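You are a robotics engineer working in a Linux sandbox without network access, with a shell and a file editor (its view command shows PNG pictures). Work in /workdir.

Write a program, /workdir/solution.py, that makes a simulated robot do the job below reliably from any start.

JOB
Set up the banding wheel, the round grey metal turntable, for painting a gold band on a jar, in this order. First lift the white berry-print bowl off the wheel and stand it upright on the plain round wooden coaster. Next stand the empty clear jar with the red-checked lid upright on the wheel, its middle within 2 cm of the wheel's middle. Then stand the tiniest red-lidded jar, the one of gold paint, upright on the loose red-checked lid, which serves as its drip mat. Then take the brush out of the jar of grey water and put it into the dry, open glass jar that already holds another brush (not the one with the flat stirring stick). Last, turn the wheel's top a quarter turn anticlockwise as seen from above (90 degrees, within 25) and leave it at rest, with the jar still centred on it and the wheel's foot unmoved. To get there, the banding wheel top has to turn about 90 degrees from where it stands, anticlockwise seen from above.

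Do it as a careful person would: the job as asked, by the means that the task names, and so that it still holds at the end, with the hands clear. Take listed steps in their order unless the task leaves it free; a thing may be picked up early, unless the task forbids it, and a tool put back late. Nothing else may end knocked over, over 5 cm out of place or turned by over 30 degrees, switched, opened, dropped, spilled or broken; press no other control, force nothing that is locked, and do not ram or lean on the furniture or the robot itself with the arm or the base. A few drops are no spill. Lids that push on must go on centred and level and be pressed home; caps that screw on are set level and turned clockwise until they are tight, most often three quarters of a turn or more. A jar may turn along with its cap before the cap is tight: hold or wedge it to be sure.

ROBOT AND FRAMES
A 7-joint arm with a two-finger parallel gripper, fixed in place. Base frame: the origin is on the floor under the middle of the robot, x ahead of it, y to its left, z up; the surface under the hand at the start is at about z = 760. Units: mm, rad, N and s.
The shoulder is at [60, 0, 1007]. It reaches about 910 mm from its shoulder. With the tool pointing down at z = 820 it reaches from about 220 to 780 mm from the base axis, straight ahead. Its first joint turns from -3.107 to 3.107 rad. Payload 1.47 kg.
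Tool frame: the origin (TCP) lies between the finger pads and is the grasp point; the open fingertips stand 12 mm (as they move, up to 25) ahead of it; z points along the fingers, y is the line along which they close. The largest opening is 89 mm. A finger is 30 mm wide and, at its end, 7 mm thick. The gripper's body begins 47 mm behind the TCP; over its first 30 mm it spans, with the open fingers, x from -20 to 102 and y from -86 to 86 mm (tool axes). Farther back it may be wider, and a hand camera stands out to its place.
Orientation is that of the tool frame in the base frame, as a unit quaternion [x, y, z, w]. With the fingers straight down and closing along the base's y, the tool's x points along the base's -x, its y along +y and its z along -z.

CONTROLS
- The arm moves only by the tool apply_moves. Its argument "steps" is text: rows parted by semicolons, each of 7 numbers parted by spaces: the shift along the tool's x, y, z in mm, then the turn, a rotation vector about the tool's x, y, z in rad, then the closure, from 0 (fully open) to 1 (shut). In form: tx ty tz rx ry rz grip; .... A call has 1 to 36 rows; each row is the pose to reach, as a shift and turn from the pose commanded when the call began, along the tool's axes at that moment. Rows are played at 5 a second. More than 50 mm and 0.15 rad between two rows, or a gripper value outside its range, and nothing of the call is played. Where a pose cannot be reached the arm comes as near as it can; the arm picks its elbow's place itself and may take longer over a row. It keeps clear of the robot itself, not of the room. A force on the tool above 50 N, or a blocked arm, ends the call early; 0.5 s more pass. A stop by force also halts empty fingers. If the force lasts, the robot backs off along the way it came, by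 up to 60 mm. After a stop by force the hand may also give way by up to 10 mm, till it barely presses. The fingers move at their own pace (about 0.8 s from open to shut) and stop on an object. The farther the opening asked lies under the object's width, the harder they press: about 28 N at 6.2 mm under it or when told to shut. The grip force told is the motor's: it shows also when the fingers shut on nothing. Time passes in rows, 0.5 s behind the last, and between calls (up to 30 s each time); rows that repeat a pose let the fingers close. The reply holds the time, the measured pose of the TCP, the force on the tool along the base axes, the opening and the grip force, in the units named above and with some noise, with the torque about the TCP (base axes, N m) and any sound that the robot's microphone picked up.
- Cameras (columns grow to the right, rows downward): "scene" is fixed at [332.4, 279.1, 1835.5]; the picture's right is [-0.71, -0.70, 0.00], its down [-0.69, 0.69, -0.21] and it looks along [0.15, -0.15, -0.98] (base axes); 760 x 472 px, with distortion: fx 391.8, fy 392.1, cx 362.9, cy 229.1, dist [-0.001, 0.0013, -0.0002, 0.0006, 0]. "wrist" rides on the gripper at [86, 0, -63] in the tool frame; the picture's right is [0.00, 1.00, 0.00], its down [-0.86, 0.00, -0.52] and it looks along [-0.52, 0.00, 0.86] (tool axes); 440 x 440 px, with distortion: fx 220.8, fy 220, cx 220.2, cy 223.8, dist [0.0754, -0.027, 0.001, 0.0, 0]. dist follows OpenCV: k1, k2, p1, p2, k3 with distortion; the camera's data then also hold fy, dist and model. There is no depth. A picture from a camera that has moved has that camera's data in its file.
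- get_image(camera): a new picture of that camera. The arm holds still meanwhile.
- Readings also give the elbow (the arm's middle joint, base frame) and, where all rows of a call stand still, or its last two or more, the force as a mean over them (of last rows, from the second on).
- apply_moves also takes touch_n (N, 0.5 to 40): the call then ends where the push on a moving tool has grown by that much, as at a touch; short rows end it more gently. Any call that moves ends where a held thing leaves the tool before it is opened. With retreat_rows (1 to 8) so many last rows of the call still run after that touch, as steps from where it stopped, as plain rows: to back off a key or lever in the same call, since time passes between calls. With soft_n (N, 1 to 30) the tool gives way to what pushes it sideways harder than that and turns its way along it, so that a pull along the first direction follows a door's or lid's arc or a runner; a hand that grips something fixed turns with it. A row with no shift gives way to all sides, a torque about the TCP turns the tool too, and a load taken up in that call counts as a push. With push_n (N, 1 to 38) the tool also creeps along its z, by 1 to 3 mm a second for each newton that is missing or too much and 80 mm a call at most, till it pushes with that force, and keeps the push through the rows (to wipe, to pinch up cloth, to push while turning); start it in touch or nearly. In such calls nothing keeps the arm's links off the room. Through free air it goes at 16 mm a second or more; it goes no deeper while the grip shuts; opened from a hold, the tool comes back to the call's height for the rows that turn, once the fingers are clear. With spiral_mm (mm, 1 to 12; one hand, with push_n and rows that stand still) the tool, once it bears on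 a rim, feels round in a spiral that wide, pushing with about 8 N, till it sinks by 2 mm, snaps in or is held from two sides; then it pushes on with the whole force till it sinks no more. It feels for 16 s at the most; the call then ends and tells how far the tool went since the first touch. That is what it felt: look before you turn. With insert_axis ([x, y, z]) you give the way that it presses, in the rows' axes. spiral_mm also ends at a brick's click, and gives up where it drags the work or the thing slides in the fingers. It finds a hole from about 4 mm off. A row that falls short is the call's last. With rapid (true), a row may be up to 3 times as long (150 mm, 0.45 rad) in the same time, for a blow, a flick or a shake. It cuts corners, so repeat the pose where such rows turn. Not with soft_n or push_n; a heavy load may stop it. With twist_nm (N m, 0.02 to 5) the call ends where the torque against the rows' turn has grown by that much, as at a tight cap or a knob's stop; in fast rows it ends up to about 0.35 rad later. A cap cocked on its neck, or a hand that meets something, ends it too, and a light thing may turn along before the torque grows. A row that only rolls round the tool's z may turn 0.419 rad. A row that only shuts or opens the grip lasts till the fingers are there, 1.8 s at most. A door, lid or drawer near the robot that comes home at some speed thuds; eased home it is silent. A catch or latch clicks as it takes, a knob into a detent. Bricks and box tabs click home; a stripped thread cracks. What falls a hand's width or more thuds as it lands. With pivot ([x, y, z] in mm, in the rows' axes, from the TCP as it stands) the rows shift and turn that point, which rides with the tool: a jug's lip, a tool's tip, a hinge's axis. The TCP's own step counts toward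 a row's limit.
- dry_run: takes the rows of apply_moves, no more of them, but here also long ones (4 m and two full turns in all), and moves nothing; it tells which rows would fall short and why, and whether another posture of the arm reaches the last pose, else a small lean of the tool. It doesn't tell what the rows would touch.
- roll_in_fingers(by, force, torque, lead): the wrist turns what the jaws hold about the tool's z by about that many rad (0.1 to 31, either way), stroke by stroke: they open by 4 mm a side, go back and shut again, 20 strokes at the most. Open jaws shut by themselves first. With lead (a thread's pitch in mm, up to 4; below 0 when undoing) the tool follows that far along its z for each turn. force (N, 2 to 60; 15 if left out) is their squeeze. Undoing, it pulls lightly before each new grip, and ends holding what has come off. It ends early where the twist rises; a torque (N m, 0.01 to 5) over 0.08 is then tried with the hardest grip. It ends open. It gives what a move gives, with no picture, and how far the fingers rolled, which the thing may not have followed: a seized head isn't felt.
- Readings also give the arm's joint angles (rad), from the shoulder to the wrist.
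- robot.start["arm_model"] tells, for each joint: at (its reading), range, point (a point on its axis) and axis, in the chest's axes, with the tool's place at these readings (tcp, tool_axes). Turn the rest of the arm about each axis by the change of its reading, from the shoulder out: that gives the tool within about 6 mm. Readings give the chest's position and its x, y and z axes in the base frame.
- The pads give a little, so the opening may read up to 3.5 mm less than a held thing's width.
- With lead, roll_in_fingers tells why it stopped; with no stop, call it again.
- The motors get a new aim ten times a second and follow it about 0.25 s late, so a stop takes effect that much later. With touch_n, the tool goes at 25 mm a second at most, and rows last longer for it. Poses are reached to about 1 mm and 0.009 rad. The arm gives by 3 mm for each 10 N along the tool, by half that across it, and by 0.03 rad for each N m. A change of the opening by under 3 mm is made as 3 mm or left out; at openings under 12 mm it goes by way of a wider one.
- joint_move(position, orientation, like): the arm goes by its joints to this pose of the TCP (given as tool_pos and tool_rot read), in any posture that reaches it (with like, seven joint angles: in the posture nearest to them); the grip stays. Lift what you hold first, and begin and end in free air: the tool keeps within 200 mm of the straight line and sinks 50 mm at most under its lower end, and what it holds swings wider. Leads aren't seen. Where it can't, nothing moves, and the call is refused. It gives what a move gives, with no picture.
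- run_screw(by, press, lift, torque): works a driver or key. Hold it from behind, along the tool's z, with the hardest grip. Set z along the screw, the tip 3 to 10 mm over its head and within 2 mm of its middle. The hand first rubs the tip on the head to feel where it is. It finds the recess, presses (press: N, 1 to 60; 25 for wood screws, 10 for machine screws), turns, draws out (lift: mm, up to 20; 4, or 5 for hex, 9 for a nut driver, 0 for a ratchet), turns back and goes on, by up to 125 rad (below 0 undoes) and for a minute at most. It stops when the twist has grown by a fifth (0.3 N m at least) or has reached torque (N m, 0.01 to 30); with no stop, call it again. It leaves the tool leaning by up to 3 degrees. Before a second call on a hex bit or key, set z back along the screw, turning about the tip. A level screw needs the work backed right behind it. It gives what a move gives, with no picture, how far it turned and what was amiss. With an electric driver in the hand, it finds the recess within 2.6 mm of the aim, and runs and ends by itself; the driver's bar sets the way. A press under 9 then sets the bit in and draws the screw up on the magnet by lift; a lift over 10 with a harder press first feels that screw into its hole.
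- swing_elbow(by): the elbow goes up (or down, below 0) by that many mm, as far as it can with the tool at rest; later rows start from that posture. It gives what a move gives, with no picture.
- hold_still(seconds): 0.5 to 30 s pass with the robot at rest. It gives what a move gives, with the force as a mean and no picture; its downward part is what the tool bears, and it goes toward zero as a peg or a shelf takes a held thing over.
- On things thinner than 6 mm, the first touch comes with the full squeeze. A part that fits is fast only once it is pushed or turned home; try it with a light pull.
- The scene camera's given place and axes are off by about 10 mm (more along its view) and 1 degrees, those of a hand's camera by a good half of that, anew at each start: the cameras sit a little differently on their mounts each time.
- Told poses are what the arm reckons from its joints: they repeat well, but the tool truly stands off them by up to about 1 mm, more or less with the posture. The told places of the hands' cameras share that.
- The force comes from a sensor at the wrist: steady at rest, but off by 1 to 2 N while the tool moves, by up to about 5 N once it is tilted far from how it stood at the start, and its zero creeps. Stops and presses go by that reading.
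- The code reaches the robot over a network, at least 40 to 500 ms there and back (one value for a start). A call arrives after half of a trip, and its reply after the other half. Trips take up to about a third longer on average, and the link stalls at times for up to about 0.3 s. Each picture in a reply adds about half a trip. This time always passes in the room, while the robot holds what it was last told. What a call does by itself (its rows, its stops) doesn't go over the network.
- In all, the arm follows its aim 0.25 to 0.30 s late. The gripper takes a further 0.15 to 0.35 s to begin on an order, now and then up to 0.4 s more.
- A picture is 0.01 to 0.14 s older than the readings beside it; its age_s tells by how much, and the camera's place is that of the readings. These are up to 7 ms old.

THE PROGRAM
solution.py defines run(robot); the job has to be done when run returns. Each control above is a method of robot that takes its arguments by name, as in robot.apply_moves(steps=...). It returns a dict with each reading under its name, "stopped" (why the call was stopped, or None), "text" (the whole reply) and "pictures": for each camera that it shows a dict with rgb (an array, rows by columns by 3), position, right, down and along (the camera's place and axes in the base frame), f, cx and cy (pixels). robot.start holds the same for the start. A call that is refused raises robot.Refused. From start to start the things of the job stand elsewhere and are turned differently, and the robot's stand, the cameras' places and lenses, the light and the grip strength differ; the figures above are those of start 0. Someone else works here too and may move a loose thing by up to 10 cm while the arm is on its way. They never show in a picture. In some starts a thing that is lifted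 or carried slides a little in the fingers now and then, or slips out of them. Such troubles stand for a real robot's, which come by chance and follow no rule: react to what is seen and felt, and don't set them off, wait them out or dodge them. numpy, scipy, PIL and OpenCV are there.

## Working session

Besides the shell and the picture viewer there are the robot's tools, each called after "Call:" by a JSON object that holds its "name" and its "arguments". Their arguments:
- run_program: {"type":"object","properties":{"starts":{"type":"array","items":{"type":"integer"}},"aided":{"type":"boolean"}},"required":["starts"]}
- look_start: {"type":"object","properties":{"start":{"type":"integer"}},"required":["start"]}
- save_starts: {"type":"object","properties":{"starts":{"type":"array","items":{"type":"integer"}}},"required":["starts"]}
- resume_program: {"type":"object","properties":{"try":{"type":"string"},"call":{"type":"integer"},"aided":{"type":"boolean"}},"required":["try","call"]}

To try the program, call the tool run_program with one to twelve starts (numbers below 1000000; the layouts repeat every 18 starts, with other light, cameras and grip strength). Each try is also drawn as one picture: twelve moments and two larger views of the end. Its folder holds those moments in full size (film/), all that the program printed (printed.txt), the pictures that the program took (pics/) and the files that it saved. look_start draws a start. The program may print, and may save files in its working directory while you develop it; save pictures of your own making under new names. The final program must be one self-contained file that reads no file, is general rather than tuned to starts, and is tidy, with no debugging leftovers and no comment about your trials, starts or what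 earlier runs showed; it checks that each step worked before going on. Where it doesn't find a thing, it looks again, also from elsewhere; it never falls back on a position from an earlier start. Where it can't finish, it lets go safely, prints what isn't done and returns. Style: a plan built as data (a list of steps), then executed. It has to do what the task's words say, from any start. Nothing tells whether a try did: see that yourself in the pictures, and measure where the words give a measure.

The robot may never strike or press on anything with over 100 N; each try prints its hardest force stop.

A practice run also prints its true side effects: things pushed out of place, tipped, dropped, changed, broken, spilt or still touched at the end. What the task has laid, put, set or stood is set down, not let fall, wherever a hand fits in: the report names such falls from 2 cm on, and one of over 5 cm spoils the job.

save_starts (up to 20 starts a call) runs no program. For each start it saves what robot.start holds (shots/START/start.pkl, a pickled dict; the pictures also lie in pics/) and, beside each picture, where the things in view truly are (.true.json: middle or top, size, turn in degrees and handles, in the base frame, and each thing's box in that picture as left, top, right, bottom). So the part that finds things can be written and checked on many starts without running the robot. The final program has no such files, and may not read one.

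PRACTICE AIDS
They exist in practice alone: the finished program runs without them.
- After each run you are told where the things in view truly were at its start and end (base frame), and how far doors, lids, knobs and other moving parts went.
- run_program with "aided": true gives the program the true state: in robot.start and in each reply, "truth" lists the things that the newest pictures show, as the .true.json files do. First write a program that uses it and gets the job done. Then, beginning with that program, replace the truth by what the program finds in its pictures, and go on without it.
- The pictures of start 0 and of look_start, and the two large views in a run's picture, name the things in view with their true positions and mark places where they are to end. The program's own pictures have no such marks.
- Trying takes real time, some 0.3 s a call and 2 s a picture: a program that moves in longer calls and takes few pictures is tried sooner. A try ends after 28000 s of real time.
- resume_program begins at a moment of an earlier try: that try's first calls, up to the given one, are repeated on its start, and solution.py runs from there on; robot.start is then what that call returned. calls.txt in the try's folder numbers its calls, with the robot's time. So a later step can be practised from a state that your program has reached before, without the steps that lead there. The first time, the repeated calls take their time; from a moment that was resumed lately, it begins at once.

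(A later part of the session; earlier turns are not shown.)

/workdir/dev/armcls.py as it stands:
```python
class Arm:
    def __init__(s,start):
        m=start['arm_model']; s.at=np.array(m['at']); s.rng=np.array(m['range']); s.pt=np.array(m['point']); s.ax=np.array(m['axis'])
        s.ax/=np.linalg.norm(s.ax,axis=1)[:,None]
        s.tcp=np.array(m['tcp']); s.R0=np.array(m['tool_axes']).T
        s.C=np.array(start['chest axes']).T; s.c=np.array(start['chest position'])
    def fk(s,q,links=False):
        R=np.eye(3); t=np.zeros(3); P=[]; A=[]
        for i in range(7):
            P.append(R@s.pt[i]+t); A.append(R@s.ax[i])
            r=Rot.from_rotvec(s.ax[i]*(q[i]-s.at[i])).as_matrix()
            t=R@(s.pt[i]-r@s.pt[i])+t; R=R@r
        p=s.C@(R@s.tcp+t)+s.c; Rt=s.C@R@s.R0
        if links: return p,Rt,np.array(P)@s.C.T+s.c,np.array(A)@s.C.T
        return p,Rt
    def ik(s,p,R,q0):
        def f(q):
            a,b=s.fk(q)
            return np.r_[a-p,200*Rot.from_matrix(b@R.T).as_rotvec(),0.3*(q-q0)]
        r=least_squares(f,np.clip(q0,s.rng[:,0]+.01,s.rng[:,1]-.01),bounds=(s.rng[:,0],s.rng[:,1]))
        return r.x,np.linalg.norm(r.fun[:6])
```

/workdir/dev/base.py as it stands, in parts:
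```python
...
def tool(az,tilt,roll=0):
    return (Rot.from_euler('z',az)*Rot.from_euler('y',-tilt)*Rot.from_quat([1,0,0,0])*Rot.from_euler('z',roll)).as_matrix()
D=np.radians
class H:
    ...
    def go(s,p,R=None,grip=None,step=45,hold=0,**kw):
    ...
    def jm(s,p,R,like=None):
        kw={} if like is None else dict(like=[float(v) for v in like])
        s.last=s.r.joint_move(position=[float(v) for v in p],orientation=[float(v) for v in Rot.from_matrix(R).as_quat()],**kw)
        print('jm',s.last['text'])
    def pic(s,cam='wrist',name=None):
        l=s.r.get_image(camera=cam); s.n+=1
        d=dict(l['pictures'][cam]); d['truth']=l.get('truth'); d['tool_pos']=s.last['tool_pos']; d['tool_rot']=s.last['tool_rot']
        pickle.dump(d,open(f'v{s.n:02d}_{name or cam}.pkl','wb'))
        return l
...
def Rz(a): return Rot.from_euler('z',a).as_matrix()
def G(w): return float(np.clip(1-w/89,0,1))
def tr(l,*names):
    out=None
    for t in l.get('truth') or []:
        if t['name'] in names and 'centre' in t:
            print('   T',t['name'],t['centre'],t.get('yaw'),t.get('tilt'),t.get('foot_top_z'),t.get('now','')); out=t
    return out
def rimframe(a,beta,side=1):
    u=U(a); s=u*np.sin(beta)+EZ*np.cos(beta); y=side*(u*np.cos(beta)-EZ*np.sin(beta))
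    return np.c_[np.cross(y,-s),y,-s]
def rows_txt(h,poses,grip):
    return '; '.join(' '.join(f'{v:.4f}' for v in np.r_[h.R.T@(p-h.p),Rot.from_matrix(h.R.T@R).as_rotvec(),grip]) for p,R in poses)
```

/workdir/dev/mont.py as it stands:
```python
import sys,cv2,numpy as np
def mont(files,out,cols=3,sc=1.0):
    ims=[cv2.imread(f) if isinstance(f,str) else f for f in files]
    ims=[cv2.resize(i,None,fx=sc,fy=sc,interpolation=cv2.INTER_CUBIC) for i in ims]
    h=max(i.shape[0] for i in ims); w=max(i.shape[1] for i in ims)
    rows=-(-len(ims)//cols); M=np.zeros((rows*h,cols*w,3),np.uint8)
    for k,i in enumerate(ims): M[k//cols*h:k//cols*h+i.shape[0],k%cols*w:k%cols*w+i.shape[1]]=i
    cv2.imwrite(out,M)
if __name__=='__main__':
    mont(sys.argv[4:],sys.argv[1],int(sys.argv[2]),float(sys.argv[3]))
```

View /workdir/pics/a.png

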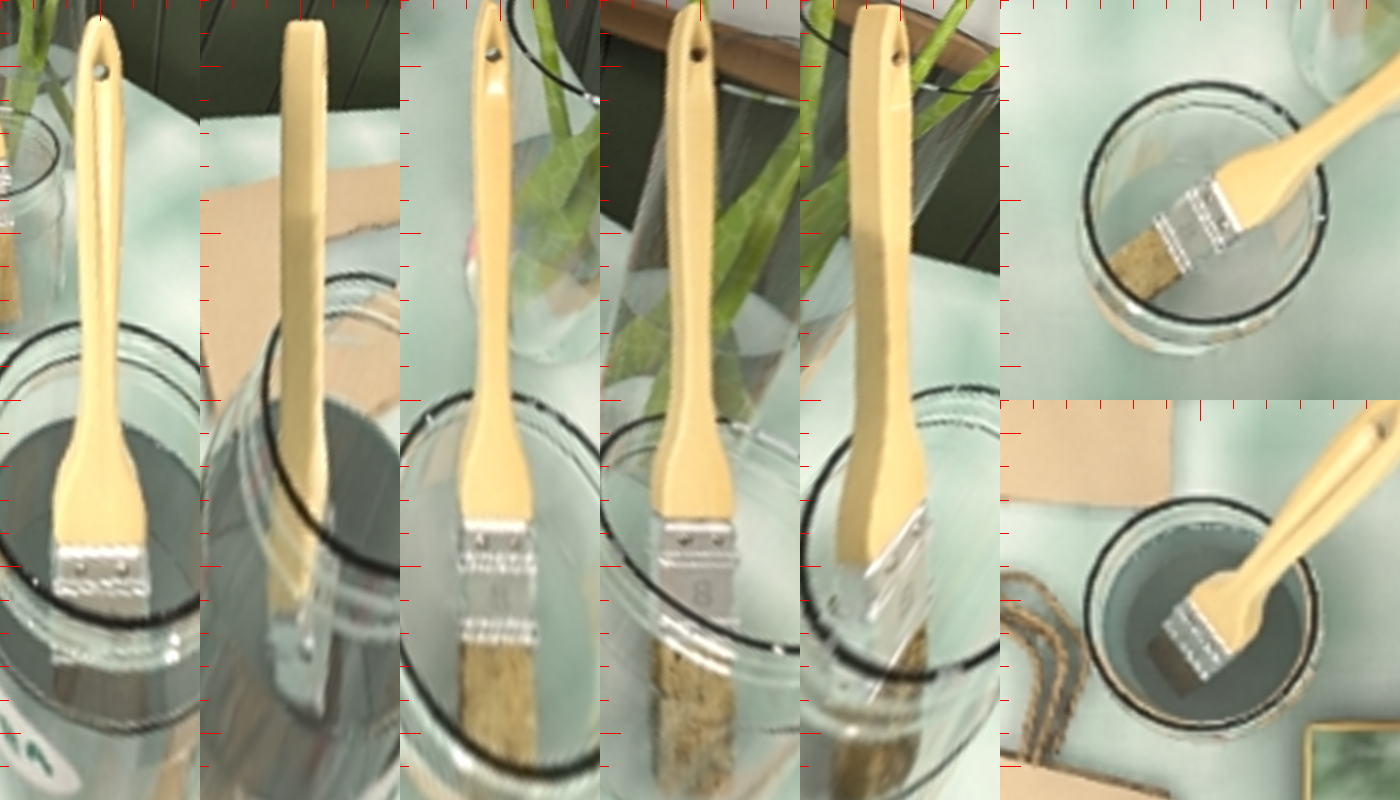

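```bash
cd /workdir/dev; python3 - <<'E'
import numpy as np
from scipy.spatial.transform import Rotation as Rot
def U(a): return np.array([np.cos(a),np.sin(a),0.])
EZ=np.array([0,0,1.]); D=np.radians
S=np.array([60,0,1007.])
def slack(p,z):
    F=p-246.8*z-S; al=F@z; pe=np.linalg.norm(F-al*z)
    return 648.9-np.hypot(al,abs(pe-76))
for dy in (-50,0,50):
    print('dy',dy)
    for name,p in (('grasp',[872,7,938]),('lifted',[860,20,1075]),('over',[870,-90,1040]),('in',[850,-65,930]),('in vert',[890,-114,950]),('over vert',[895,-108,1045])):
        p=np.array(p)+[0,dy,0]
        print(name)
        for tl in (60,75,90):
            print('   ',tl,[(az,int(slack(p,U(D(az))*np.sin(D(tl))-EZ*np.cos(D(tl))))) for az in range(-60,41,10)])
E
```

```text
dy -50
grasp
    60 [(-60, 1), (-50, 30), (-40, 54), (-30, 71), (-20, 81), (-10, 86), (0, 87), (10, 84), (20, 76), (30, 62), (40, 40)]
    75 [(-60, 9), (-50, 42), (-40, 67), (-30, 83), (-20, 90), (-10, 89), (0, 88), (10, 91), (20, 87), (30, 74), (40, 53)]
    90 [(-60, 8), (-50, 42), (-40, 68), (-30, 85), (-20, 91), (-10, 86), (0, 83), (10, 90), (20, 88), (30, 76), (40, 53)]
lifted
    60 [(-60, -11), (-50, 19), (-40, 44), (-30, 64), (-20, 77), (-10, 84), (0, 85), (10, 82), (20, 72), (30, 56), (40, 34)]
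    75 [(-60, 7), (-50, 41), (-40, 68), (-30, 87), (-20, 98), (-10, 102), (0, 103), (10, 101), (20, 94), (30, 80), (40, 57)]
    90 [(-60, 17), (-50, 52), (-40, 78), (-30, 96), (-20, 103), (-10, 100), (0, 95), (10, 102), (20, 101), (30, 90), (40, 68)]
over
    60 [(-60, 0), (-50, 26), (-40, 47), (-30, 61), (-20, 68), (-10, 71), (0, 69), (10, 61), (20, 47), (30, 27), (40, 1)]
    75 [(-60, 18), (-50, 46), (-40, 67), (-30, 79), (-20, 83), (-10, 84), (0, 84), (10, 79), (20, 68), (30, 47), (40, 19)]
    90 [(-60, 26), (-50, 54), (-40, 74), (-30, 83), (-20, 81), (-10, 72), (0, 81), (10, 84), (20, 75), (30, 55), (40, 27)]
in
    60 [(-60, 32), (-50, 58), (-40, 79), (-30, 92), (-20, 99), (-10, 101), (0, 100), (10, 95), (20, 84), (30, 66), (40, 41)]
    75 [(-60, 41), (-50, 70), (-40, 91), (-30, 102), (-20, 104), (-10, 101), (0, 103), (10, 104), (20, 96), (30, 78), (40, 52)]
    90 [(-60, 40), (-50, 70), (-40, 92), (-30, 103), (-20, 104), (-10, 97), (0, 102), (10, 104), (20, 97), (30, 79), (40, 51)]
in vert
    60 [(-60, -7), (-50, 17), (-40, 35), (-30, 47), (-20, 53), (-10, 54), (0, 52), (10, 45), (20, 32), (30, 12), (40, -14)]
    75 [(-60, 4), (-50, 31), (-40, 49), (-30, 58), (-20, 58), (-10, 57), (0, 59), (10, 56), (20, 45), (30, 25), (40, -2)]
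    90 [(-60, 5), (-50, 33), (-40, 51), (-30, 58), (-20, 56), (-10, 49), (0, 57), (10, 58), (20, 47), (30, 27), (40, -1)]
over vert
    60 [(-60, -24), (-50, 0), (-40, 20), (-30, 33), (-20, 41), (-10, 43), (0, 40), (10, 32), (20, 18), (30, -2), (40, -29)]
    75 [(-60, -6), (-50, 21), (-40, 40), (-30, 52), (-20, 56), (-10, 56), (0, 55), (10, 50), (20, 38), (30, 17), (40, -10)]
    90 [(-60, 1), (-50, 29), (-40, 48), (-30, 56), (-20, 53), (-10, 44), (0, 54), (10, 55), (20, 46), (30, 26), (40, -2)]
dy 0
grasp
    60 [(-60, -9), (-50, 21), (-40, 47), (-30, 67), (-20, 80), (-10, 86), (0, 88), (10, 86), (20, 80), (30, 68), (40, 50)]
    75 [(-60, -2), (-50, 32), (-40, 60), (-30, 80), (-20, 90), (-10, 91), (0, 89), (10, 91), (20, 90), (30, 81), (40, 62)]
    90 [(-60, -3), (-50, 32), (-40, 61), (-30, 81), (-20, 91), (-10, 90), (0, 83), (10, 89), (20, 91), (30, 82), (40, 63)]
lifted
    60 [(-60, -23), (-50, 9), (-40, 36), (-30, 58), (-20, 73), (-10, 82), (0, 86), (10, 84), (20, 76), (30, 63), (40, 43)]
    75 [(-60, -5), (-50, 30), (-40, 59), (-30, 81), (-20, 95), (-10, 102), (0, 103), (10, 102), (20, 98), (30, 86), (40, 66)]
    90 [(-60, 4), (-50, 40), (-40, 70), (-30, 91), (-20, 102), (-10, 102), (0, 95), (10, 100), (20, 103), (30, 95), (40, 77)]
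over
    60 [(-60, -3), (-50, 24), (-40, 47), (-30, 63), (-20, 73), (-10, 78), (0, 77), (10, 71), (20, 60), (30, 42), (40, 17)]
    75 [(-60, 13), (-50, 44), (-40, 68), (-30, 83), (-20, 90), (-10, 91), (0, 91), (10, 88), (20, 80), (30, 62), (40, 37)]
    90 [(-60, 21), (-50, 52), (-40, 75), (-30, 88), (-20, 90), (-10, 82), (0, 85), (10, 91), (20, 86), (30, 70), (40, 45)]
in
    60 [(-60, 26), (-50, 55), (-40, 78), (-30, 94), (-20, 103), (-10, 107), (0, 107), (10, 103), (20, 94), (30, 79), (40, 57)]
    75 [(-60, 35), (-50, 66), (-40, 90), (-30, 105), (-20, 110), (-10, 108), (0, 108), (10, 110), (20, 106), (30, 91), (40, 68)]
    90 [(-60, 33), (-50, 66), (-40, 91), (-30, 106), (-20, 110), (-10, 105), (0, 105), (10, 110), (20, 106), (30, 92), (40, 68)]
in vert
    60 [(-60, -8), (-50, 17), (-40, 38), (-30, 52), (-20, 60), (-10, 62), (0, 61), (10, 56), (20, 45), (30, 27), (40, 3)]
    75 [(-60, 2), (-50, 31), (-40, 52), (-30, 64), (-20, 67), (-10, 65), (0, 66), (10, 66), (20, 58), (30, 41), (40, 15)]
    90 [(-60, 2), (-50, 32), (-40, 54), (-30, 65), (-20, 66), (-10, 58), (0, 63), (10, 67), (20, 60), (30, 43), (40, 16)]
over vert
    60 [(-60, -27), (-50, 0), (-40, 22), (-30, 37), (-20, 47), (-10, 50), (0, 49), (10, 43), (20, 31), (30, 12), (40, -12)]
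    75 [(-60, -9), (-50, 20), (-40, 43), (-30, 57), (-20, 63), (-10, 64), (0, 64), (10, 61), (20, 51), (30, 33), (40, 7)]
    90 [(-60, -1), (-50, 28), (-40, 50), (-30, 62), (-20, 63), (-10, 54), (0, 59), (10, 64), (20, 58), (30, 41), (40, 15)]
dy 50
grasp
    60 [(-60, -23), (-50, 9), (-40, 37), (-30, 59), (-20, 74), (-10, 82), (0, 86), (10, 85), (20, 81), (30, 72), (40, 55)]
    75 [(-60, -17), (-50, 19), (-40, 49), (-30, 72), (-20, 85), (-10, 90), (0, 88), (10, 88), (20, 90), (30, 84), (40, 68)]
    90 [(-60, -19), (-50, 18), (-40, 50), (-30, 73), (-20, 87), (-10, 89), (0, 83), (10, 85), (20, 90), (30, 85), (40, 69)]
lifted
    60 [(-60, -38), (-50, -4), (-40, 24), (-30, 48), (-20, 66), (-10, 77), (0, 82), (10, 82), (20, 77), (30, 66), (40, 48)]
    75 [(-60, -21), (-50, 15), (-40, 47), (-30, 72), (-20, 89), (-10, 97), (0, 100), (10, 100), (20, 97), (30, 89), (40, 72)]
    90 [(-60, -12), (-50, 25), (-40, 58), (-30, 82), (-20, 97), (-10, 101), (0, 95), (10, 95), (20, 101), (30, 97), (40, 82)]
over
    60 [(-60, -10), (-50, 19), (-40, 44), (-30, 62), (-20, 74), (-10, 81), (0, 82), (10, 78), (20, 68), (30, 53), (40, 30)]
    75 [(-60, 5), (-50, 38), (-40, 64), (-30, 82), (-20, 92), (-10, 95), (0, 95), (10, 94), (20, 88), (30, 73), (40, 50)]
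    90 [(-60, 12), (-50, 46), (-40, 72), (-30, 89), (-20, 95), (-10, 90), (0, 85), (10, 94), (20, 93), (30, 81), (40, 59)]
in
    60 [(-60, 17), (-50, 48), (-40, 73), (-30, 91), (-20, 103), (-10, 108), (0, 110), (10, 108), (20, 101), (30, 88), (40, 68)]
    75 [(-60, 24), (-50, 58), (-40, 85), (-30, 103), (-20, 112), (-10, 112), (0, 109), (10, 112), (20, 111), (30, 100), (40, 80)]
    90 [(-60, 22), (-50, 57), (-40, 85), (-30, 104), (-20, 112), (-10, 110), (0, 105), (10, 111), (20, 111), (30, 101), (40, 80)]
in vert
    60 [(-60, -14), (-50, 14), (-40, 37), (-30, 53), (-20, 63), (-10, 67), (0, 67), (10, 64), (20, 55), (30, 39), (40, 17)]
    75 [(-60, -4), (-50, 27), (-40, 51), (-30, 66), (-20, 72), (-10, 71), (0, 71), (10, 72), (20, 67), (30, 53), (40, 30)]
    90 [(-60, -3), (-50, 28), (-40, 53), (-30, 68), (-20, 72), (-10, 66), (0, 65), (10, 72), (20, 69), (30, 55), (40, 32)]
over vert
    60 [(-60, -33), (-50, -3), (-40, 20), (-30, 38), (-20, 49), (-10, 54), (0, 55), (10, 51), (20, 40), (30, 24), (40, 1)]
    75 [(-60, -16), (-50, 15), (-40, 41), (-30, 58), (-20, 66), (-10, 69), (0, 69), (10, 67), (20, 60), (30, 45), (40, 21)]
    90 [(-60, -8), (-50, 24), (-40, 49), (-30, 64), (-20, 69), (-10, 62), (0, 60), (10, 68), (20, 66), (30, 53), (40, 30)]
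```

```bash
cd /workdir && cat dev/base.py dev/armcls.py - > solution.py <<'E'
from scipy.optimize import least_squares
def unit(v): return v/np.linalg.norm(v)
def bframe(d,az,theta):
    f=unit(U(az)-d*(U(az)@d)); z=f*np.sin(theta)-d*np.cos(theta); x=f*np.cos(theta)+d*np.sin(theta)
    return np.c_[x,np.cross(z,x),z]
def run(robot):
    h=H(robot); arm=Arm(robot.start)
    p,R=np.array([600,0,1100.]),tool(0,D(45))
    q,e=arm.ik(p,R,np.array([0,0,0,2,0,.5,0])); h.jm(p,R,like=q)
    h.go([780,-30,1030],tool(0,D(55))); l=h.pic()
    T={t['name']:t for t in l['truth'] if 'centre' in t}
    N=('25 mm flat brush','20 mm flat brush','brush jar','rinse water jar')
    B=T[N[0]]; c=np.array(B['centre']); d=U(D(B['yaw']))*np.cos(D(B['tilt']))+EZ*np.sin(D(B['tilt']))
    th=D(58); L=186
    R=bframe(d,D(22),th); g=c+75*d
    h.go(g-70*R[:,2],R,G(45)); h.pic()
    h.go(g,R,step=15); h.pic(); tr(h.last,*N)
    h.go(g,R,G(20),hold=1); h.go(g,R,1.,hold=3); h.pic(); tr(h.last,*N)
    w=np.array(T[N[3]]['centre']); w[2]=0
    h.go(g+8*d-4*U(D(-53)),R,step=4); tr(h.last,*N)
    h.go(w+EZ*(785+L),bframe(EZ,D(15),th),step=10); tr(h.last,*N)
    h.go(w+EZ*(910+L),step=20); tr(h.last,*N); h.pic(); h.pic('scene')
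    print('tip',h.p-L*EZ)
    j=np.array(T[N[2]]['centre']); j[2]=0; a=U(D(-63)); b=U(D(207))
    tip=j+8*a+21*b+765*EZ; rim=j-8*a+18*b+850*EZ; d2=unit(rim-tip); R=bframe(d2,D(-43),th)
    def at(t): return t+L*d2
    h.go(at(j-5*a+5*b+910*EZ),R,step=25); tr(h.pic(),*N); h.pic('scene')
    h.go(at(j-5*a+10*b+865*EZ),R,step=15); tr(h.last,*N)
    h.go(at(j-6*a+12*b+842*EZ),R,step=5,touch_n=3); tr(h.last,*N)
    h.go(at(tip+d2*68),R,step=5,touch_n=3); tr(h.last,*N)
    h.go(at(tip+d2*30),R,step=5,touch_n=3); tr(h.last,*N)
    h.go(at(tip-d2*8),R,step=3,touch_n=3); tr(h.last,*N); print('tip',h.p-L*d2,tip)
    h.go(h.p,R,G(18),hold=3); tr(h.last,*N)
    h.go(h.p,R,G(30),hold=3); tr(h.last,*N)
    h.go(h.p,R,G(50),hold=3); tr(h.last,*N); h.pic()
    h.go(h.p-60*R[:,2],R,step=10); tr(h.pic(),*N)
    h.go([830,-80,1020],tool(-.1,D(45))); tr(h.pic(),*N)
E
```

```text
(no output)
```

Call:
{"name": "run_program", "arguments": {"starts": [0], "aided": true}}

```text
start 0: the program ran to its end; ended at 36 s after 31 calls; force stops 0; side effects: none; picture: runs/005_start0/film.png
truly, at the start (base frame, mm): finished berry bowl middle [580.0, 420.0, 860.0], turned -90.0 degrees; plain coaster middle [363.0, 404.0, 767.0], turned 34.0 degrees; empty jar middle [756.0, -149.0, 806.0], turned -90.0 degrees; banding wheel top [580.0, 420.0, 830.0], turned -90.0 degrees; small paint jar middle [666.0, -207.0, 791.0], turned -90.0 degrees; spare lid middle [296.0, 90.0, 765.0], turned -108.0 degrees; 25 mm flat brush middle [855.0, 29.0, 869.0], turned -53.0 degrees; brush jar middle [908.0, -105.0, 805.0], turned -73.0 degrees; banding wheel top middle [580.0, 420.0, 823.0], turned to 0.0 degrees (shut 0.0, open 360.0); banding wheel middle [580.0, 420.0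, 785.0], turned -90.0 degrees; flat paper bag middle [715.0, 172.0, 766.0], turned -90.0 degrees; flat paper bag middle [718.0, 166.0, 762.0], turned -90.0 degrees
truly, at the end (base frame, mm): finished berry bowl middle [580.0, 420.0, 860.0], turned -90.0 degrees; plain coaster middle [363.0, 404.0, 767.0], turned 34.0 degrees; empty jar middle [756.0, -149.0, 806.0], turned -90.0 degrees; banding wheel top [580.0, 420.0, 830.0], turned -90.0 degrees; small paint jar middle [666.0, -207.0, 791.0], turned -90.0 degrees; spare lid middle [296.0, 90.0, 765.0], turned -108.0 degrees; 25 mm flat brush middle [934.0, -15.0, 823.0], turned 71.0 degrees; brush jar middle [908.0, -105.0, 805.0], turned -73.0 degrees; banding wheel top middle [580.0, 420.0, 823.0], turned to 0.0 degrees (shut 0.0, open 360.0); tulip middle [981.0, -165.0, 907.0], turned -91.0 degrees; 20 mm flat brush middle [924.0, -131.0, 860.0], turned -61.0 degrees; tulip middle [989.0, -198.0, 907.0], turned -88.0 degrees; empty jar lid middle [756.0, -149.0, 840.0], turned -90.0 degrees; glue jar lid middle [702.0, -73.0, 851.0], turned -90.0 degrees; tulip middle [1015.0, -175.0, 907.0], turned -90.0 degrees; rinse water jar middle [845.0, 43.0, 823.0], turned -65.0 degrees
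truly, parts that move: banding wheel top turns from 0 (shut) to 360 (open) degrees: 0 at the start, 0 to 0 on the way, 0 at the end
 95 [825.0, 1049.0] 
   T brush jar [908.0, -105.0, 805.0] -72.0 0 [760.0, 850.0] 
   T 20 mm flat brush [923.0, -133.0, 860.0] -62.0 57 [763.0, 957.0] 
   T rinse water jar [845.0, 43.0, 823.0] -65.0 0 [760.0, 886.0] 
tip [ 889.67 -109.07  832.02] [ 892.92 -121.66  765.  ]
go [ 879.8  -75.5 1014.7] -> [ 879.8  -75.8 1014.7] angerr 0.3 F [0.0, -0.2, -0.2] T [-0.05, 0.03, -0.02] w 17.6 0.1 q [0.586, 1.169, -1.131, 1.112, -0.014, 0.447, 1.033] None []
   T 25 mm flat brush [885.0, -85.0, 933.0] 109.0 94 [821.0, 1045.0] 
   T brush jar [908.0, -105.0, 805.0] -72.0 0 [760.0, 850.0] 
   T 20 mm flat brush [923.0, -133.0, 860.0] -62.0 57 [763.0, 957.0] 
   T rinse water jar [845.0, 43.0, 823.0] -65.0 0 [760.0, 886.0] 
go [ 879.8  -75.8 1014.7] -> [ 879.7  -75.8 1014.7] angerr 0.3 F [0.0, -0.3, -0.2] T [-0.03, 0.02, 0.0] w 29.6 0.1 q [0.586, 1.169, -1.131, 1.112, -0.014, 0.447, 1.033] None []
   T 25 mm flat brush [888.0, -82.0, 933.0] 101.0 97 [821.0, 1045.0] 
   T brush jar [908.0, -105.0, 805.0] -72.0 0 [760.0, 850.0] 
   T 20 mm flat brush [923.0, -133.0, 860.0] -62.0 57 [763.0, 957.0] 
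   T rinse water jar [845.0, 43.0, 823.0] -65.0 0 [760.0, 886.0] 
go [ 879.7  -75.8 1014.7] -> [ 879.2  -76.  1014.1] angerr 0.3 F [0.1, -0.3, -0.1] T [-0.04, 0.04, 0.0] w 49.7 0.0 q [0.588, 1.162, -1.126, 1.124, -0.012, 0.435, 1.03] None []
   T 25 mm flat brush [891.0, -79.0, 932.0] 91.0 100 [821.0, 1043.0] 
   T brush jar [908.0, -105.0, 805.0] -72.0 0 [760.0, 850.0] 
   T 20 mm flat brush [923.0, -133.0, 860.0] -62.0 57 [763.0, 957.0] 
   T rinse water jar [845.0, 43.0, 823.0] -65.0 0 [760.0, 886.0] 
go [ 840.25  -36.6  1037.13] -> [ 840.6  -37.7 1037.6] angerr 0.3 F [0.2, -0.4, -0.3] T [-0.04, 0.01, -0.01] w 49.7 0.0 q [0.801, 1.068, -1.208, 1.356, -0.044, 0.417, 1.051] None []
   T 25 mm flat brush [934.0, -15.0, 823.0] 71.0 151 [763.0, 883.0] 
   T brush jar [908.0, -105.0, 805.0] -73.0 0 [760.0, 850.0] 
   T 20 mm flat brush [924.0, -131.0, 860.0] -61.0 57 [763.0, 957.0] 
   T rinse water jar [845.0, 43.0, 823.0] -65.0 0 [760.0, 886.0] 
go [ 830  -80 1020] -> [ 829.9  -79.6 1020.6] angerr 0.3 F [-0.2, -0.8, -0.2] T [0.07, -0.03, 0.05] w 49.7 0.1 q [-0.014, 0.583, -0.11, 1.447, 0.134, 0.333, -0.094] None []
   T 25 mm flat brush [934.0, -15.0, 823.0] 71.0 151 [763.0, 883.0] 
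   T brush jar [908.0, -105.0, 805.0] -73.0 0 [760.0, 850.0] 
   T 20 mm flat brush [924.0, -131.0, 860.0] -61.0 57 [763.0, 957.0] 
   T rinse water jar [845.0, 43.0, 823.0] -65.0 0 [760.0, 886.0]
```

```bash
cd /workdir; R=$(ls -d runs/* | tail -1); cat $R/printed.txt | tail -n +12 | sed -e 's/ T \[[^]]*\]//' -e 's/stopped in row.*/STOP/' -e 's/ None \[\]//' | grep -v -E 'brush jar \[908.0, -105.0, 805.0\]|water jar \[845.0, 43.0, 823.0\]|20 mm flat brush \[922.0, -133.0, 860.0\] -63.0 57';  python3 dev/mont.py pics/a.png 4 0.9 $(ls $R/pics/*wrist.png | tail -n +3)
```

```text
go [ 780  -30 1030] -> [ 780.4  -29.9 1030.1] angerr 0.2 F [-0.2, -0.1, 0.2] w 88.8 0.0 q [-0.113, 0.382, 0.112, 1.848, 0.243, -0.052, -0.283]
go [826.27 -28.61 978.29] -> [826.  -28.3 978.8] angerr 0.3 F [-0.1, 0.2, 0.0] w 45.2 0.1 q [-0.716, 0.843, 0.838, 1.421, 0.344, 0.435, -0.754]
go [871.91   6.56 938.54] -> [871.8   6.6 938.3] angerr 0.3 F [-0.2, 0.1, 0.1] w 45.2 0.0 q [-0.517, 1.025, 0.749, 1.171, 0.283, 0.44, -0.709]
   T 25 mm flat brush [855.0, 29.0, 869.0] -53.0 68 [764.0, 975.0] 
go [871.91   6.56 938.54] -> [871.7   6.8 938.1] angerr 0.3 F [-0.2, -0.2, 0.3] w 20.0 0.2 q [-0.517, 1.025, 0.749, 1.173, 0.283, 0.438, -0.709]
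go [871.91   6.56 938.54] -> [872.    7.  939.9] angerr 0.3 F [-0.4, 1.1, 2.3] w 10.8 27.5 q [-0.511, 1.021, 0.742, 1.171, 0.278, 0.44, -0.705]
   T 25 mm flat brush [854.0, 30.0, 870.0] -54.0 69 [764.0, 977.0] 
go [871.3    7.36 945.96] -> [871.2   6.5 944.4] angerr 0.3 F [-0.3, -0.1, 0.0] w 10.8 27.8 q [-0.511, 1.007, 0.737, 1.176, 0.279, 0.442, -0.693]
   T 25 mm flat brush [853.0, 29.0, 875.0] -53.0 69 [768.0, 981.0] 
go [845.  43. 971.] -> [845.5  42.7 971.7] angerr 0.2 F [0.3, 0.0, 0.1] w 10.8 27.3 q [-0.319, 0.737, 0.504, 1.564, 0.237, -0.075, -0.616]
   T 25 mm flat brush [844.0, 44.0, 896.0] -118.0 90 [785.0, 1008.0] 
go [ 845.   43. 1096.] -> [ 844.2   43.7 1095.9] angerr 0.3 F [0.0, 0.1, -0.3] w 10.8 28.5 q [-0.243, 0.559, 0.382, 1.44, 0.227, 0.197, -0.483]
   T 25 mm flat brush [843.0, 44.0, 1018.0] -117.0 90 [906.0, 1129.0] 
tip [844.2  43.7 909.9]
go [ 891.41  -69.25 1092.68] -> [ 891.8  -69.4 1093.2] angerr 0.5 F [-0.1, 0.0, -0.2] w 10.8 28.0 q [0.468, 1.129, -1.094, 0.831, 0.01, 0.646, 0.935]
   T 25 mm flat brush [896.0, -82.0, 1015.0] 109.0 95 [904.0, 1127.0] 
go [ 886.95  -71.52 1047.68] -> [ 886.4  -71.6 1048.1] angerr 0.4 F [-0.1, -0.4, -0.3] w 10.8 27.7 q [0.538, 1.147, -1.11, 0.995, -0.003, 0.539, 0.983]
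   T 25 mm flat brush [890.0, -84.0, 970.0] 106.0 96 [859.0, 1082.0] 
go [ 884.72  -71.54 1024.68] -> [ 884.3  -71.4 1023.7] angerr 0.4 F [-0.1, -0.3, -0.4] w 10.8 27.5 q [0.565, 1.164, -1.117, 1.061, -0.009, 0.478, 1.011]
   T 25 mm flat brush [888.0, -84.0, 946.0] 106.0 96 [834.0, 1058.0] 
go [ 879.45  -75.82 1014.47] -> [ 879.8  -75.4 1015.2] angerr 0.6 F [0.4, 0.2, 0.2] w 10.8 28.1 q [0.59, 1.169, -1.134, 1.119, -0.009, 0.438, 1.042]
   T 25 mm flat brush [884.0, -88.0, 938.0] 110.0 95 [826.0, 1050.0] 
go [881.46 -82.68 977.14] -> [ 879.9  -75.5 1014.9] angerr 0.3 F [0.6, 0.4, 0.4] w 10.8 28.0 q [0.588, 1.169, -1.133, 1.115, -0.01, 0.442, 1.038] STOP
   T 25 mm flat brush [884.0, -88.0, 937.0] 109.0 95 [826.0, 1049.0] 
go [883.48 -89.54 939.82] -> [ 879.8  -75.5 1014.7] angerr 0.3 F [0.3, 0.6, 0.6] w 10.8 27.8 q [0.588, 1.169, -1.131, 1.115, -0.012, 0.442, 1.038] STOP
   T 25 mm flat brush [884.0, -88.0, 937.0] 108.0 95 [825.0, 1049.0] 
   T 20 mm flat brush [923.0, -133.0, 860.0] -62.0 57 [763.0, 957.0] 
tip [ 889.67 -109.07  832.02] [ 892.92 -121.66  765.  ]
go [ 879.8  -75.5 1014.7] -> [ 879.8  -75.8 1014.7] angerr 0.3 F [0.0, -0.2, -0.2] w 17.6 0.1 q [0.586, 1.169, -1.131, 1.112, -0.014, 0.447, 1.033]
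   T 25 mm flat brush [885.0, -85.0, 933.0] 109.0 94 [821.0, 1045.0] 
   T 20 mm flat brush [923.0, -133.0, 860.0] -62.0 57 [763.0, 957.0] 
go [ 879.8  -75.8 1014.7] -> [ 879.7  -75.8 1014.7] angerr 0.3 F [0.0, -0.3, -0.2] w 29.6 0.1 q [0.586, 1.169, -1.131, 1.112, -0.014, 0.447, 1.033]
   T 25 mm flat brush [888.0, -82.0, 933.0] 101.0 97 [821.0, 1045.0] 
   T 20 mm flat brush [923.0, -133.0, 860.0] -62.0 57 [763.0, 957.0] 
go [ 879.7  -75.8 1014.7] -> [ 879.2  -76.  1014.1] angerr 0.3 F [0.1, -0.3, -0.1] w 49.7 0.0 q [0.588, 1.162, -1.126, 1.124, -0.012, 0.435, 1.03]
   T 25 mm flat brush [891.0, -79.0, 932.0] 91.0 100 [821.0, 1043.0] 
   T 20 mm flat brush [923.0, -133.0, 860.0] -62.0 57 [763.0, 957.0] 
go [ 840.25  -36.6  1037.13] -> [ 840.6  -37.7 1037.6] angerr 0.3 F [0.2, -0.4, -0.3] w 49.7 0.0 q [0.801, 1.068, -1.208, 1.356, -0.044, 0.417, 1.051]
   T 25 mm flat brush [934.0, -15.0, 823.0] 71.0 151 [763.0, 883.0] 
   T 20 mm flat brush [924.0, -131.0, 860.0] -61.0 57 [763.0, 957.0] 
go [ 830  -80 1020] -> [ 829.9  -79.6 1020.6] angerr 0.3 F [-0.2, -0.8, -0.2] w 49.7 0.1 q [-0.014, 0.583, -0.11, 1.447, 0.134, 0.333, -0.094]
   T 25 mm flat brush [934.0, -15.0, 823.0] 71.0 151 [763.0, 883.0] 
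   T 20 mm flat brush [924.0, -131.0, 860.0] -61.0 57 [763.0, 957.0] 
```

View /workdir/pics/a.png

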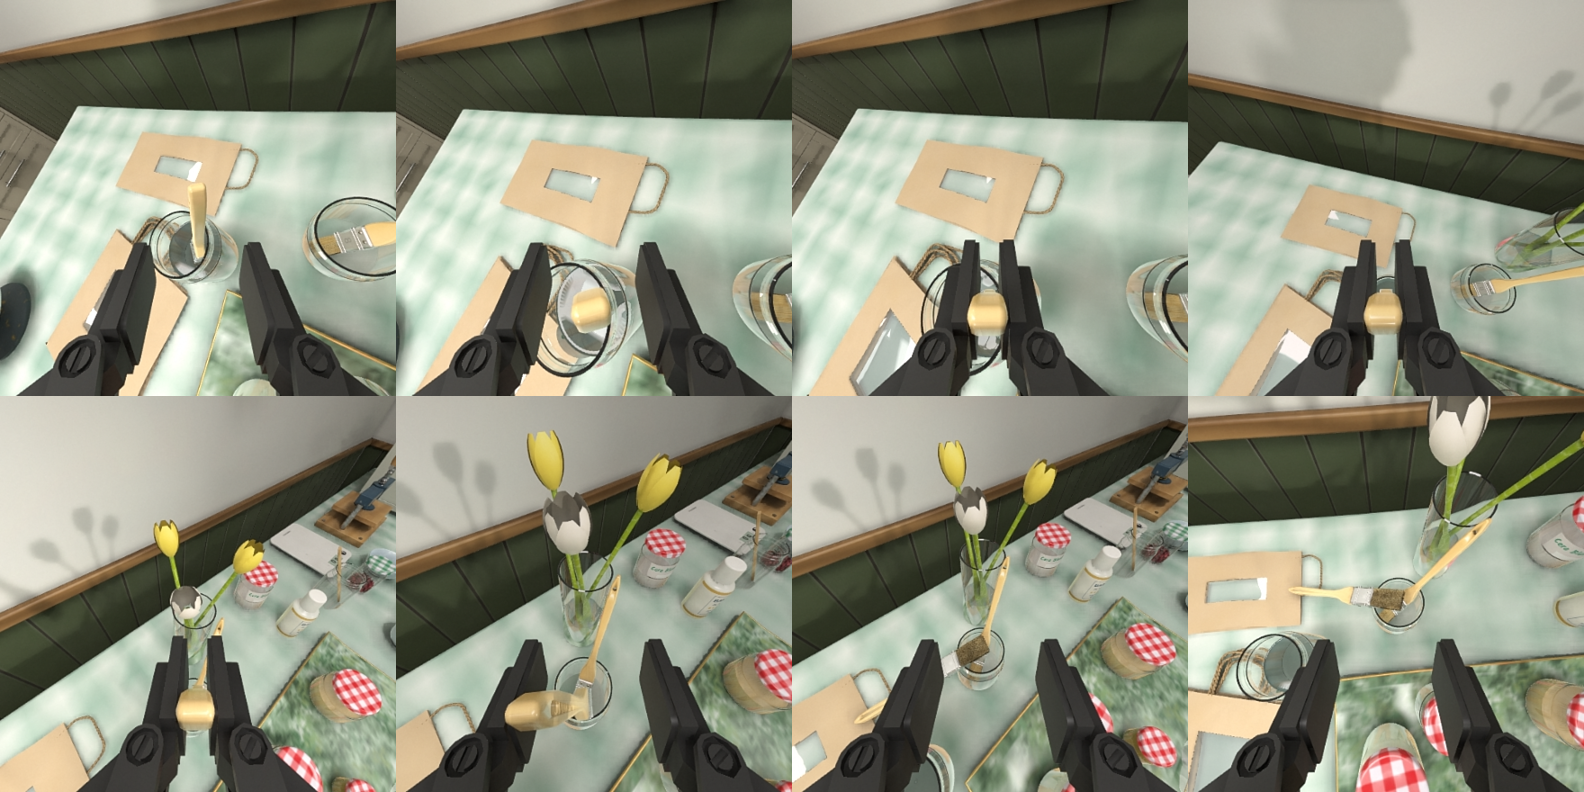

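```bash
cd /workdir && cat > dev/aided.py <<'E'
from scipy.optimize import least_squares
from scipy.spatial.transform import Slerp
def unit(v): return v/np.linalg.norm(v)
def bframe(d,az,theta):
    f=unit(U(az)-d*(U(az)@d)); z=f*np.sin(theta)-d*np.cos(theta); x=f*np.cos(theta)+d*np.sin(theta)
    return np.c_[x,np.cross(z,x),z]
def azof(p): return np.arctan2(p[1],p[0]-60)
class H2(H):
    T={}; held=None
    def note(s,l,tag):
        for t in l.get('truth') or []:
            if 'centre' not in t: continue
            o=s.T.get(t['name']); s.T[t['name']]=t
            if t['name']==s.held:
                rel=s.R.T@(np.array(t['centre'])-s.p)
                print(f"   {tag} t={s.last['t']} tcp {s.p} rel {rel} tilt {t.get('tilt')} z {t.get('foot_top_z')} w {s.last['width']} F {s.last['wrist_force']} {s.last['stopped'] or ''}"[:260])
            elif o and t['name'] in KEY and np.linalg.norm(np.subtract(o['centre'],t['centre']))>2.5:
                print('!! moved',t['name'],o['centre'],'->',t['centre'],t.get('yaw'),t.get('tilt'),'at',tag,s.last['t'],s.p)
    def go(s,p,R=None,grip=None,step=35,hold=1,tag='',**kw):
        if grip is not None: s.grip=grip
        R=s.R if R is None else R
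        d=s.R.T@(np.array(p)-s.p); rv=Rot.from_matrix(s.R.T@R).as_rotvec()
        n=int(min(33,max(1,np.ceil(np.linalg.norm(d)/step),np.ceil(np.linalg.norm(rv)/.12))))
        rows=[np.r_[d*k/n,rv*k/n,s.grip] for k in range(1,n+1)]
        rows+=rows[-1:]*hold
        s.last=s.r.apply_moves(steps='; '.join(' '.join(f'{v:.4f}' for v in r) for r in rows),**kw)
        if np.linalg.norm(s.p-p)>3 and not kw: print('!! short',tag,p,s.p,s.last['joint angles'],s.last['stopped'])
        extra=[x for x in s.last['text'].split('\n') if x.split(':')[0] not in KNOWN and not x.startswith('stopped')]
        if extra: print('!! text',tag,extra)
        s.note(s.last,tag); return s.last
    def ok(s,poses): return 'every row' in s.r.dry_run(steps=rows_txt(s,poses,s.grip))['text']
    def home(s,p,R):
        q,e=s.arm.ik(p,R,np.array([azof(p),0.1,0,2,0,.6,0])); s.last=s.r.joint_move(position=[float(v) for v in p],orientation=[float(v) for v in Rot.from_matrix(R).as_quat()],like=[float(v) for v in q])
    def see(s,cam='wrist',tag=''): s.note(s.pic(cam,cam+'_'+tag),'pic'+tag)
    def c(s,n): return np.array(s.T[n]['centre'],float)
KNOWN={'t','tool_pos','tool_rot','wrist_force','wrist_torque','width','gripper_force','joint angles','elbow','chest position','chest axes','mean force',"joints allow a turn about the tool's z of"}
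KEY=('finished berry bowl','plain coaster','empty jar','small paint jar','spare lid','25 mm flat brush','20 mm flat brush','brush jar','rinse water jar','banding wheel','glue jar')
def flat(p): return np.r_[p[:2],0.]
def look(h,p,dist=250,tag=''):
    R=tool(azof(p),D(31)); h.go(np.array(p)+EZ*dist-R@np.array([86,0,-63.]),R,tag='look'); h.see(tag=tag)
def carry(h,name,g,R,opening,foot,onto,top,lift,turns):
    h.go(g-70*R[:,2] if name==KEY[0] else g+80*EZ,R,G(opening),tag='pre'); h.see(tag='pre')
    h.go(g,R,step=15,tag='down'); h.see(tag='down')
    h.held=name
    h.go(g,R,1.,hold=3,tag='close'); h.see(tag='close')
    h.go(g+EZ*15,R,step=8,tag='lift15')
    h.go(g+EZ*lift,R,step=20,tag='lift'); h.see(tag='lift')
    off=g-foot; t=flat(h.c(onto))+EZ*top
    for a in turns(t):
        p=t+Rz(a)@off; R2=Rz(a)@R; hi=flat(p)+EZ*max(h.p[2],p[2]+30)
        if h.ok([((h.p+hi)/2,Rz(a/2)@R),(hi,R2),(p,R2)]): break
    else: print('!! no turn')
    h.go((h.p+hi)/2,Rz(a/2)@R,step=30,tag='half'); h.go(hi,R2,step=30,tag='over'); h.see(tag='over'); h.see('scene',tag='over')
    p=flat(h.c(onto))+EZ*top+Rz(a)@off
    h.go(p+EZ*20,R2,step=15,tag='low')
    h.go(p-EZ*10,R2,step=4,touch_n=3,tag='touch')
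    h.go(h.p,None,G(opening),hold=3,tag='open'); h.held=None; h.see(tag='open')
    h.go(h.p-70*h.R[:,2] if name==KEY[0] else h.p+80*EZ,step=20,tag='up')
def wrap(a): return (a+np.pi)%(2*np.pi)-np.pi
def run(robot):
    h=H2(robot); h.T={}; h.arm=Arm(robot.start); h.note(robot.start,'start')
    h.home(np.array([560,-100,1120.]),tool(-.2,D(31))); h.see(tag='s1'); h.see('scene',tag='s1')
    h.go([430,150,1130],tool(.35,D(25))); h.see(tag='s2')
    h.go([400,380,1130],tool(.8,D(28))); h.see(tag='s3')
    print('BOWL'); b=h.c(KEY[0]); look(h,b,230,'bowl'); b=h.c(KEY[0])
    a=azof(b)+np.pi; R=rimframe(a,D(15),1); g=flat(b)+EZ*890+69*U(a)+3*R[:,2]
    carry(h,KEY[0],g,R,40,flat(b)+EZ*829,'plain coaster',774,30,lambda t:[wrap(azof(t)-azof(b))+k for k in (0,-.5,.5,-1,1,-1.5,1.5)])
    h.go(h.p+EZ*100,grip=0.); look(h,h.c(KEY[0]),250,'bowl2'); look(h,h.c('banding wheel top'),250,'wheel')
    print('JAR'); h.home(np.array([560,-100,1050.]),tool(-.2,D(31))); look(h,h.c('empty jar'),250,'jar'); j=h.c('empty jar')
    carry(h,'empty jar',flat(j)+EZ*824,tool(D(-30),D(15)),89,flat(j)+EZ*769,'banding wheel top',830,105,lambda t:[azof(t)+D(30)+k for k in (0,-.3,.3)])
    look(h,h.c('empty jar'),250,'jar2')
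    print('SMALL'); look(h,h.c('small paint jar'),250,'small'); j=h.c('small paint jar')
    carry(h,'small paint jar',flat(j)+EZ*803,tool(azof(j),D(10)),70,flat(j)+EZ*769,'spare lid',770,60,lambda t:[azof(t)-azof(j)+k for k in (0,-.5,.5,-1,1)])
    h.go(h.p+EZ*100,grip=0.); look(h,h.c('small paint jar'),250,'small2')
    print('BRUSH'); h.home(np.array([600,0,1100.]),tool(0,D(45)))
    w=flat(h.c('25 mm flat brush'))
    h.go(w+[-60,-50,1040],tool(0,D(50))); h.see(tag='b1')
    h.go(w+[-80,20,1000],tool(-.5,D(65))); h.see(tag='b2')
    h.go(w+[-80,-110,1000],tool(.2,D(65))); h.see(tag='b3')
    B=h.T[KEY[5]]; c=np.array(B['centre']); d=U(D(B['yaw']))*np.cos(D(B['tilt']))+EZ*np.sin(D(B['tilt']))
    th=D(62); L=181; R=bframe(d,D(22),th); g=c+70*d
    h.go(g-70*R[:,2],R,G(45),tag='pre'); h.see(tag='pre')
    h.go(g,R,step=15); h.held=KEY[5]
    h.go(g,R,G(20)); h.go(g,R,1.,hold=3,tag='close'); h.see(tag='close')
    w=flat(h.c('rinse water jar'))
    h.go(g+8*d-4*flat(d)/.37,R,step=4,tag='l1')
    h.go(w+EZ*(785+L),bframe(EZ,D(15),th),step=10,tag='l2')
    h.go(w+EZ*(906+L),step=20,tag='l3'); h.see(tag='lift')
    j=flat(h.c('brush jar')); a=U(D(-63))
    for az in D(np.array([-50,-45,-40])):
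        R=bframe(EZ,az,th); out=U(az-np.pi/2); wall=j+26*out
        if h.ok([(j+EZ*(906+L),R),(wall+EZ*(765+L),R)]): break
    print('az',np.degrees(az))
    h.go(j-8*a+8*out+EZ*(900+L),R,step=25,tag='over'); h.see(tag='over'); h.see('scene',tag='over')
    h.go(j-8*a+8*out+EZ*(865+L),R,step=15,tag='over2')
    h.go(j-8*a+8*out+EZ*(840+L),R,step=5,touch_n=3,tag='enter')
    h.go(wall+EZ*(840+L),R,step=5,tag='wall')
    h.go(wall+EZ*(790+L),R,step=5,touch_n=3,tag='slide')
    lean=D(8); d2=EZ*np.cos(lean)+out*np.sin(lean); R=bframe(d2,az,th); rim=wall-out+EZ*850
    h.go(rim+d2*(L-68),R,step=5,touch_n=3,tag='lean')
    h.go(rim+d2*(L-96),R,step=4,touch_n=3,tag='floor')
    h.go(h.p,R,G(18),hold=3,tag='open1'); h.go(h.p,R,G(40),hold=3,tag='open2'); h.see(tag='open')
    h.go(h.p-60*R[:,2],R,step=10,tag='back'); h.held=None
    h.go(j+[-110,20,1020],tool(-.1,D(55)),0.); h.see(tag='b4'); tr(h.last,KEY[5],KEY[6],KEY[7])
    print('WHEEL'); b=h.c('banding wheel top'); az=azof(b)
    h.home(np.array([520,200,1060.]),tool(.4,D(31))); look(h,b,260,'w0')
    def wp(a,z): 
        R=tool(a,D(25)); return np.r_[b[:2],z]-72*U(a)-25*R[:,2],R
    h.go(*wp(az-D(45),950),1.)
    h.go(*wp(az-D(45),848),step=20)
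    h.go(*wp(az-D(45),820),step=3,touch_n=3)
    z=(h.p+25*h.R[:,2])[2]
    h.last=robot.apply_moves(steps=rows_txt(h,[wp(az-D(45)+D(a),z-1) for a in [0,0,0]+list(range(5,91,5))+[90,90]],1.),push_n=4)
    print(z,h.last['wrist_force'],h.p,h.last['stopped']); tr(h.last,'banding wheel top')
    h.go(h.p+EZ*100); h.grip=0.; look(h,b,260,'w1'); h.see('scene',tag='end')
E
cat dev/base.py dev/armcls.py dev/aided.py > solution.py
```

```text
(no output)
```

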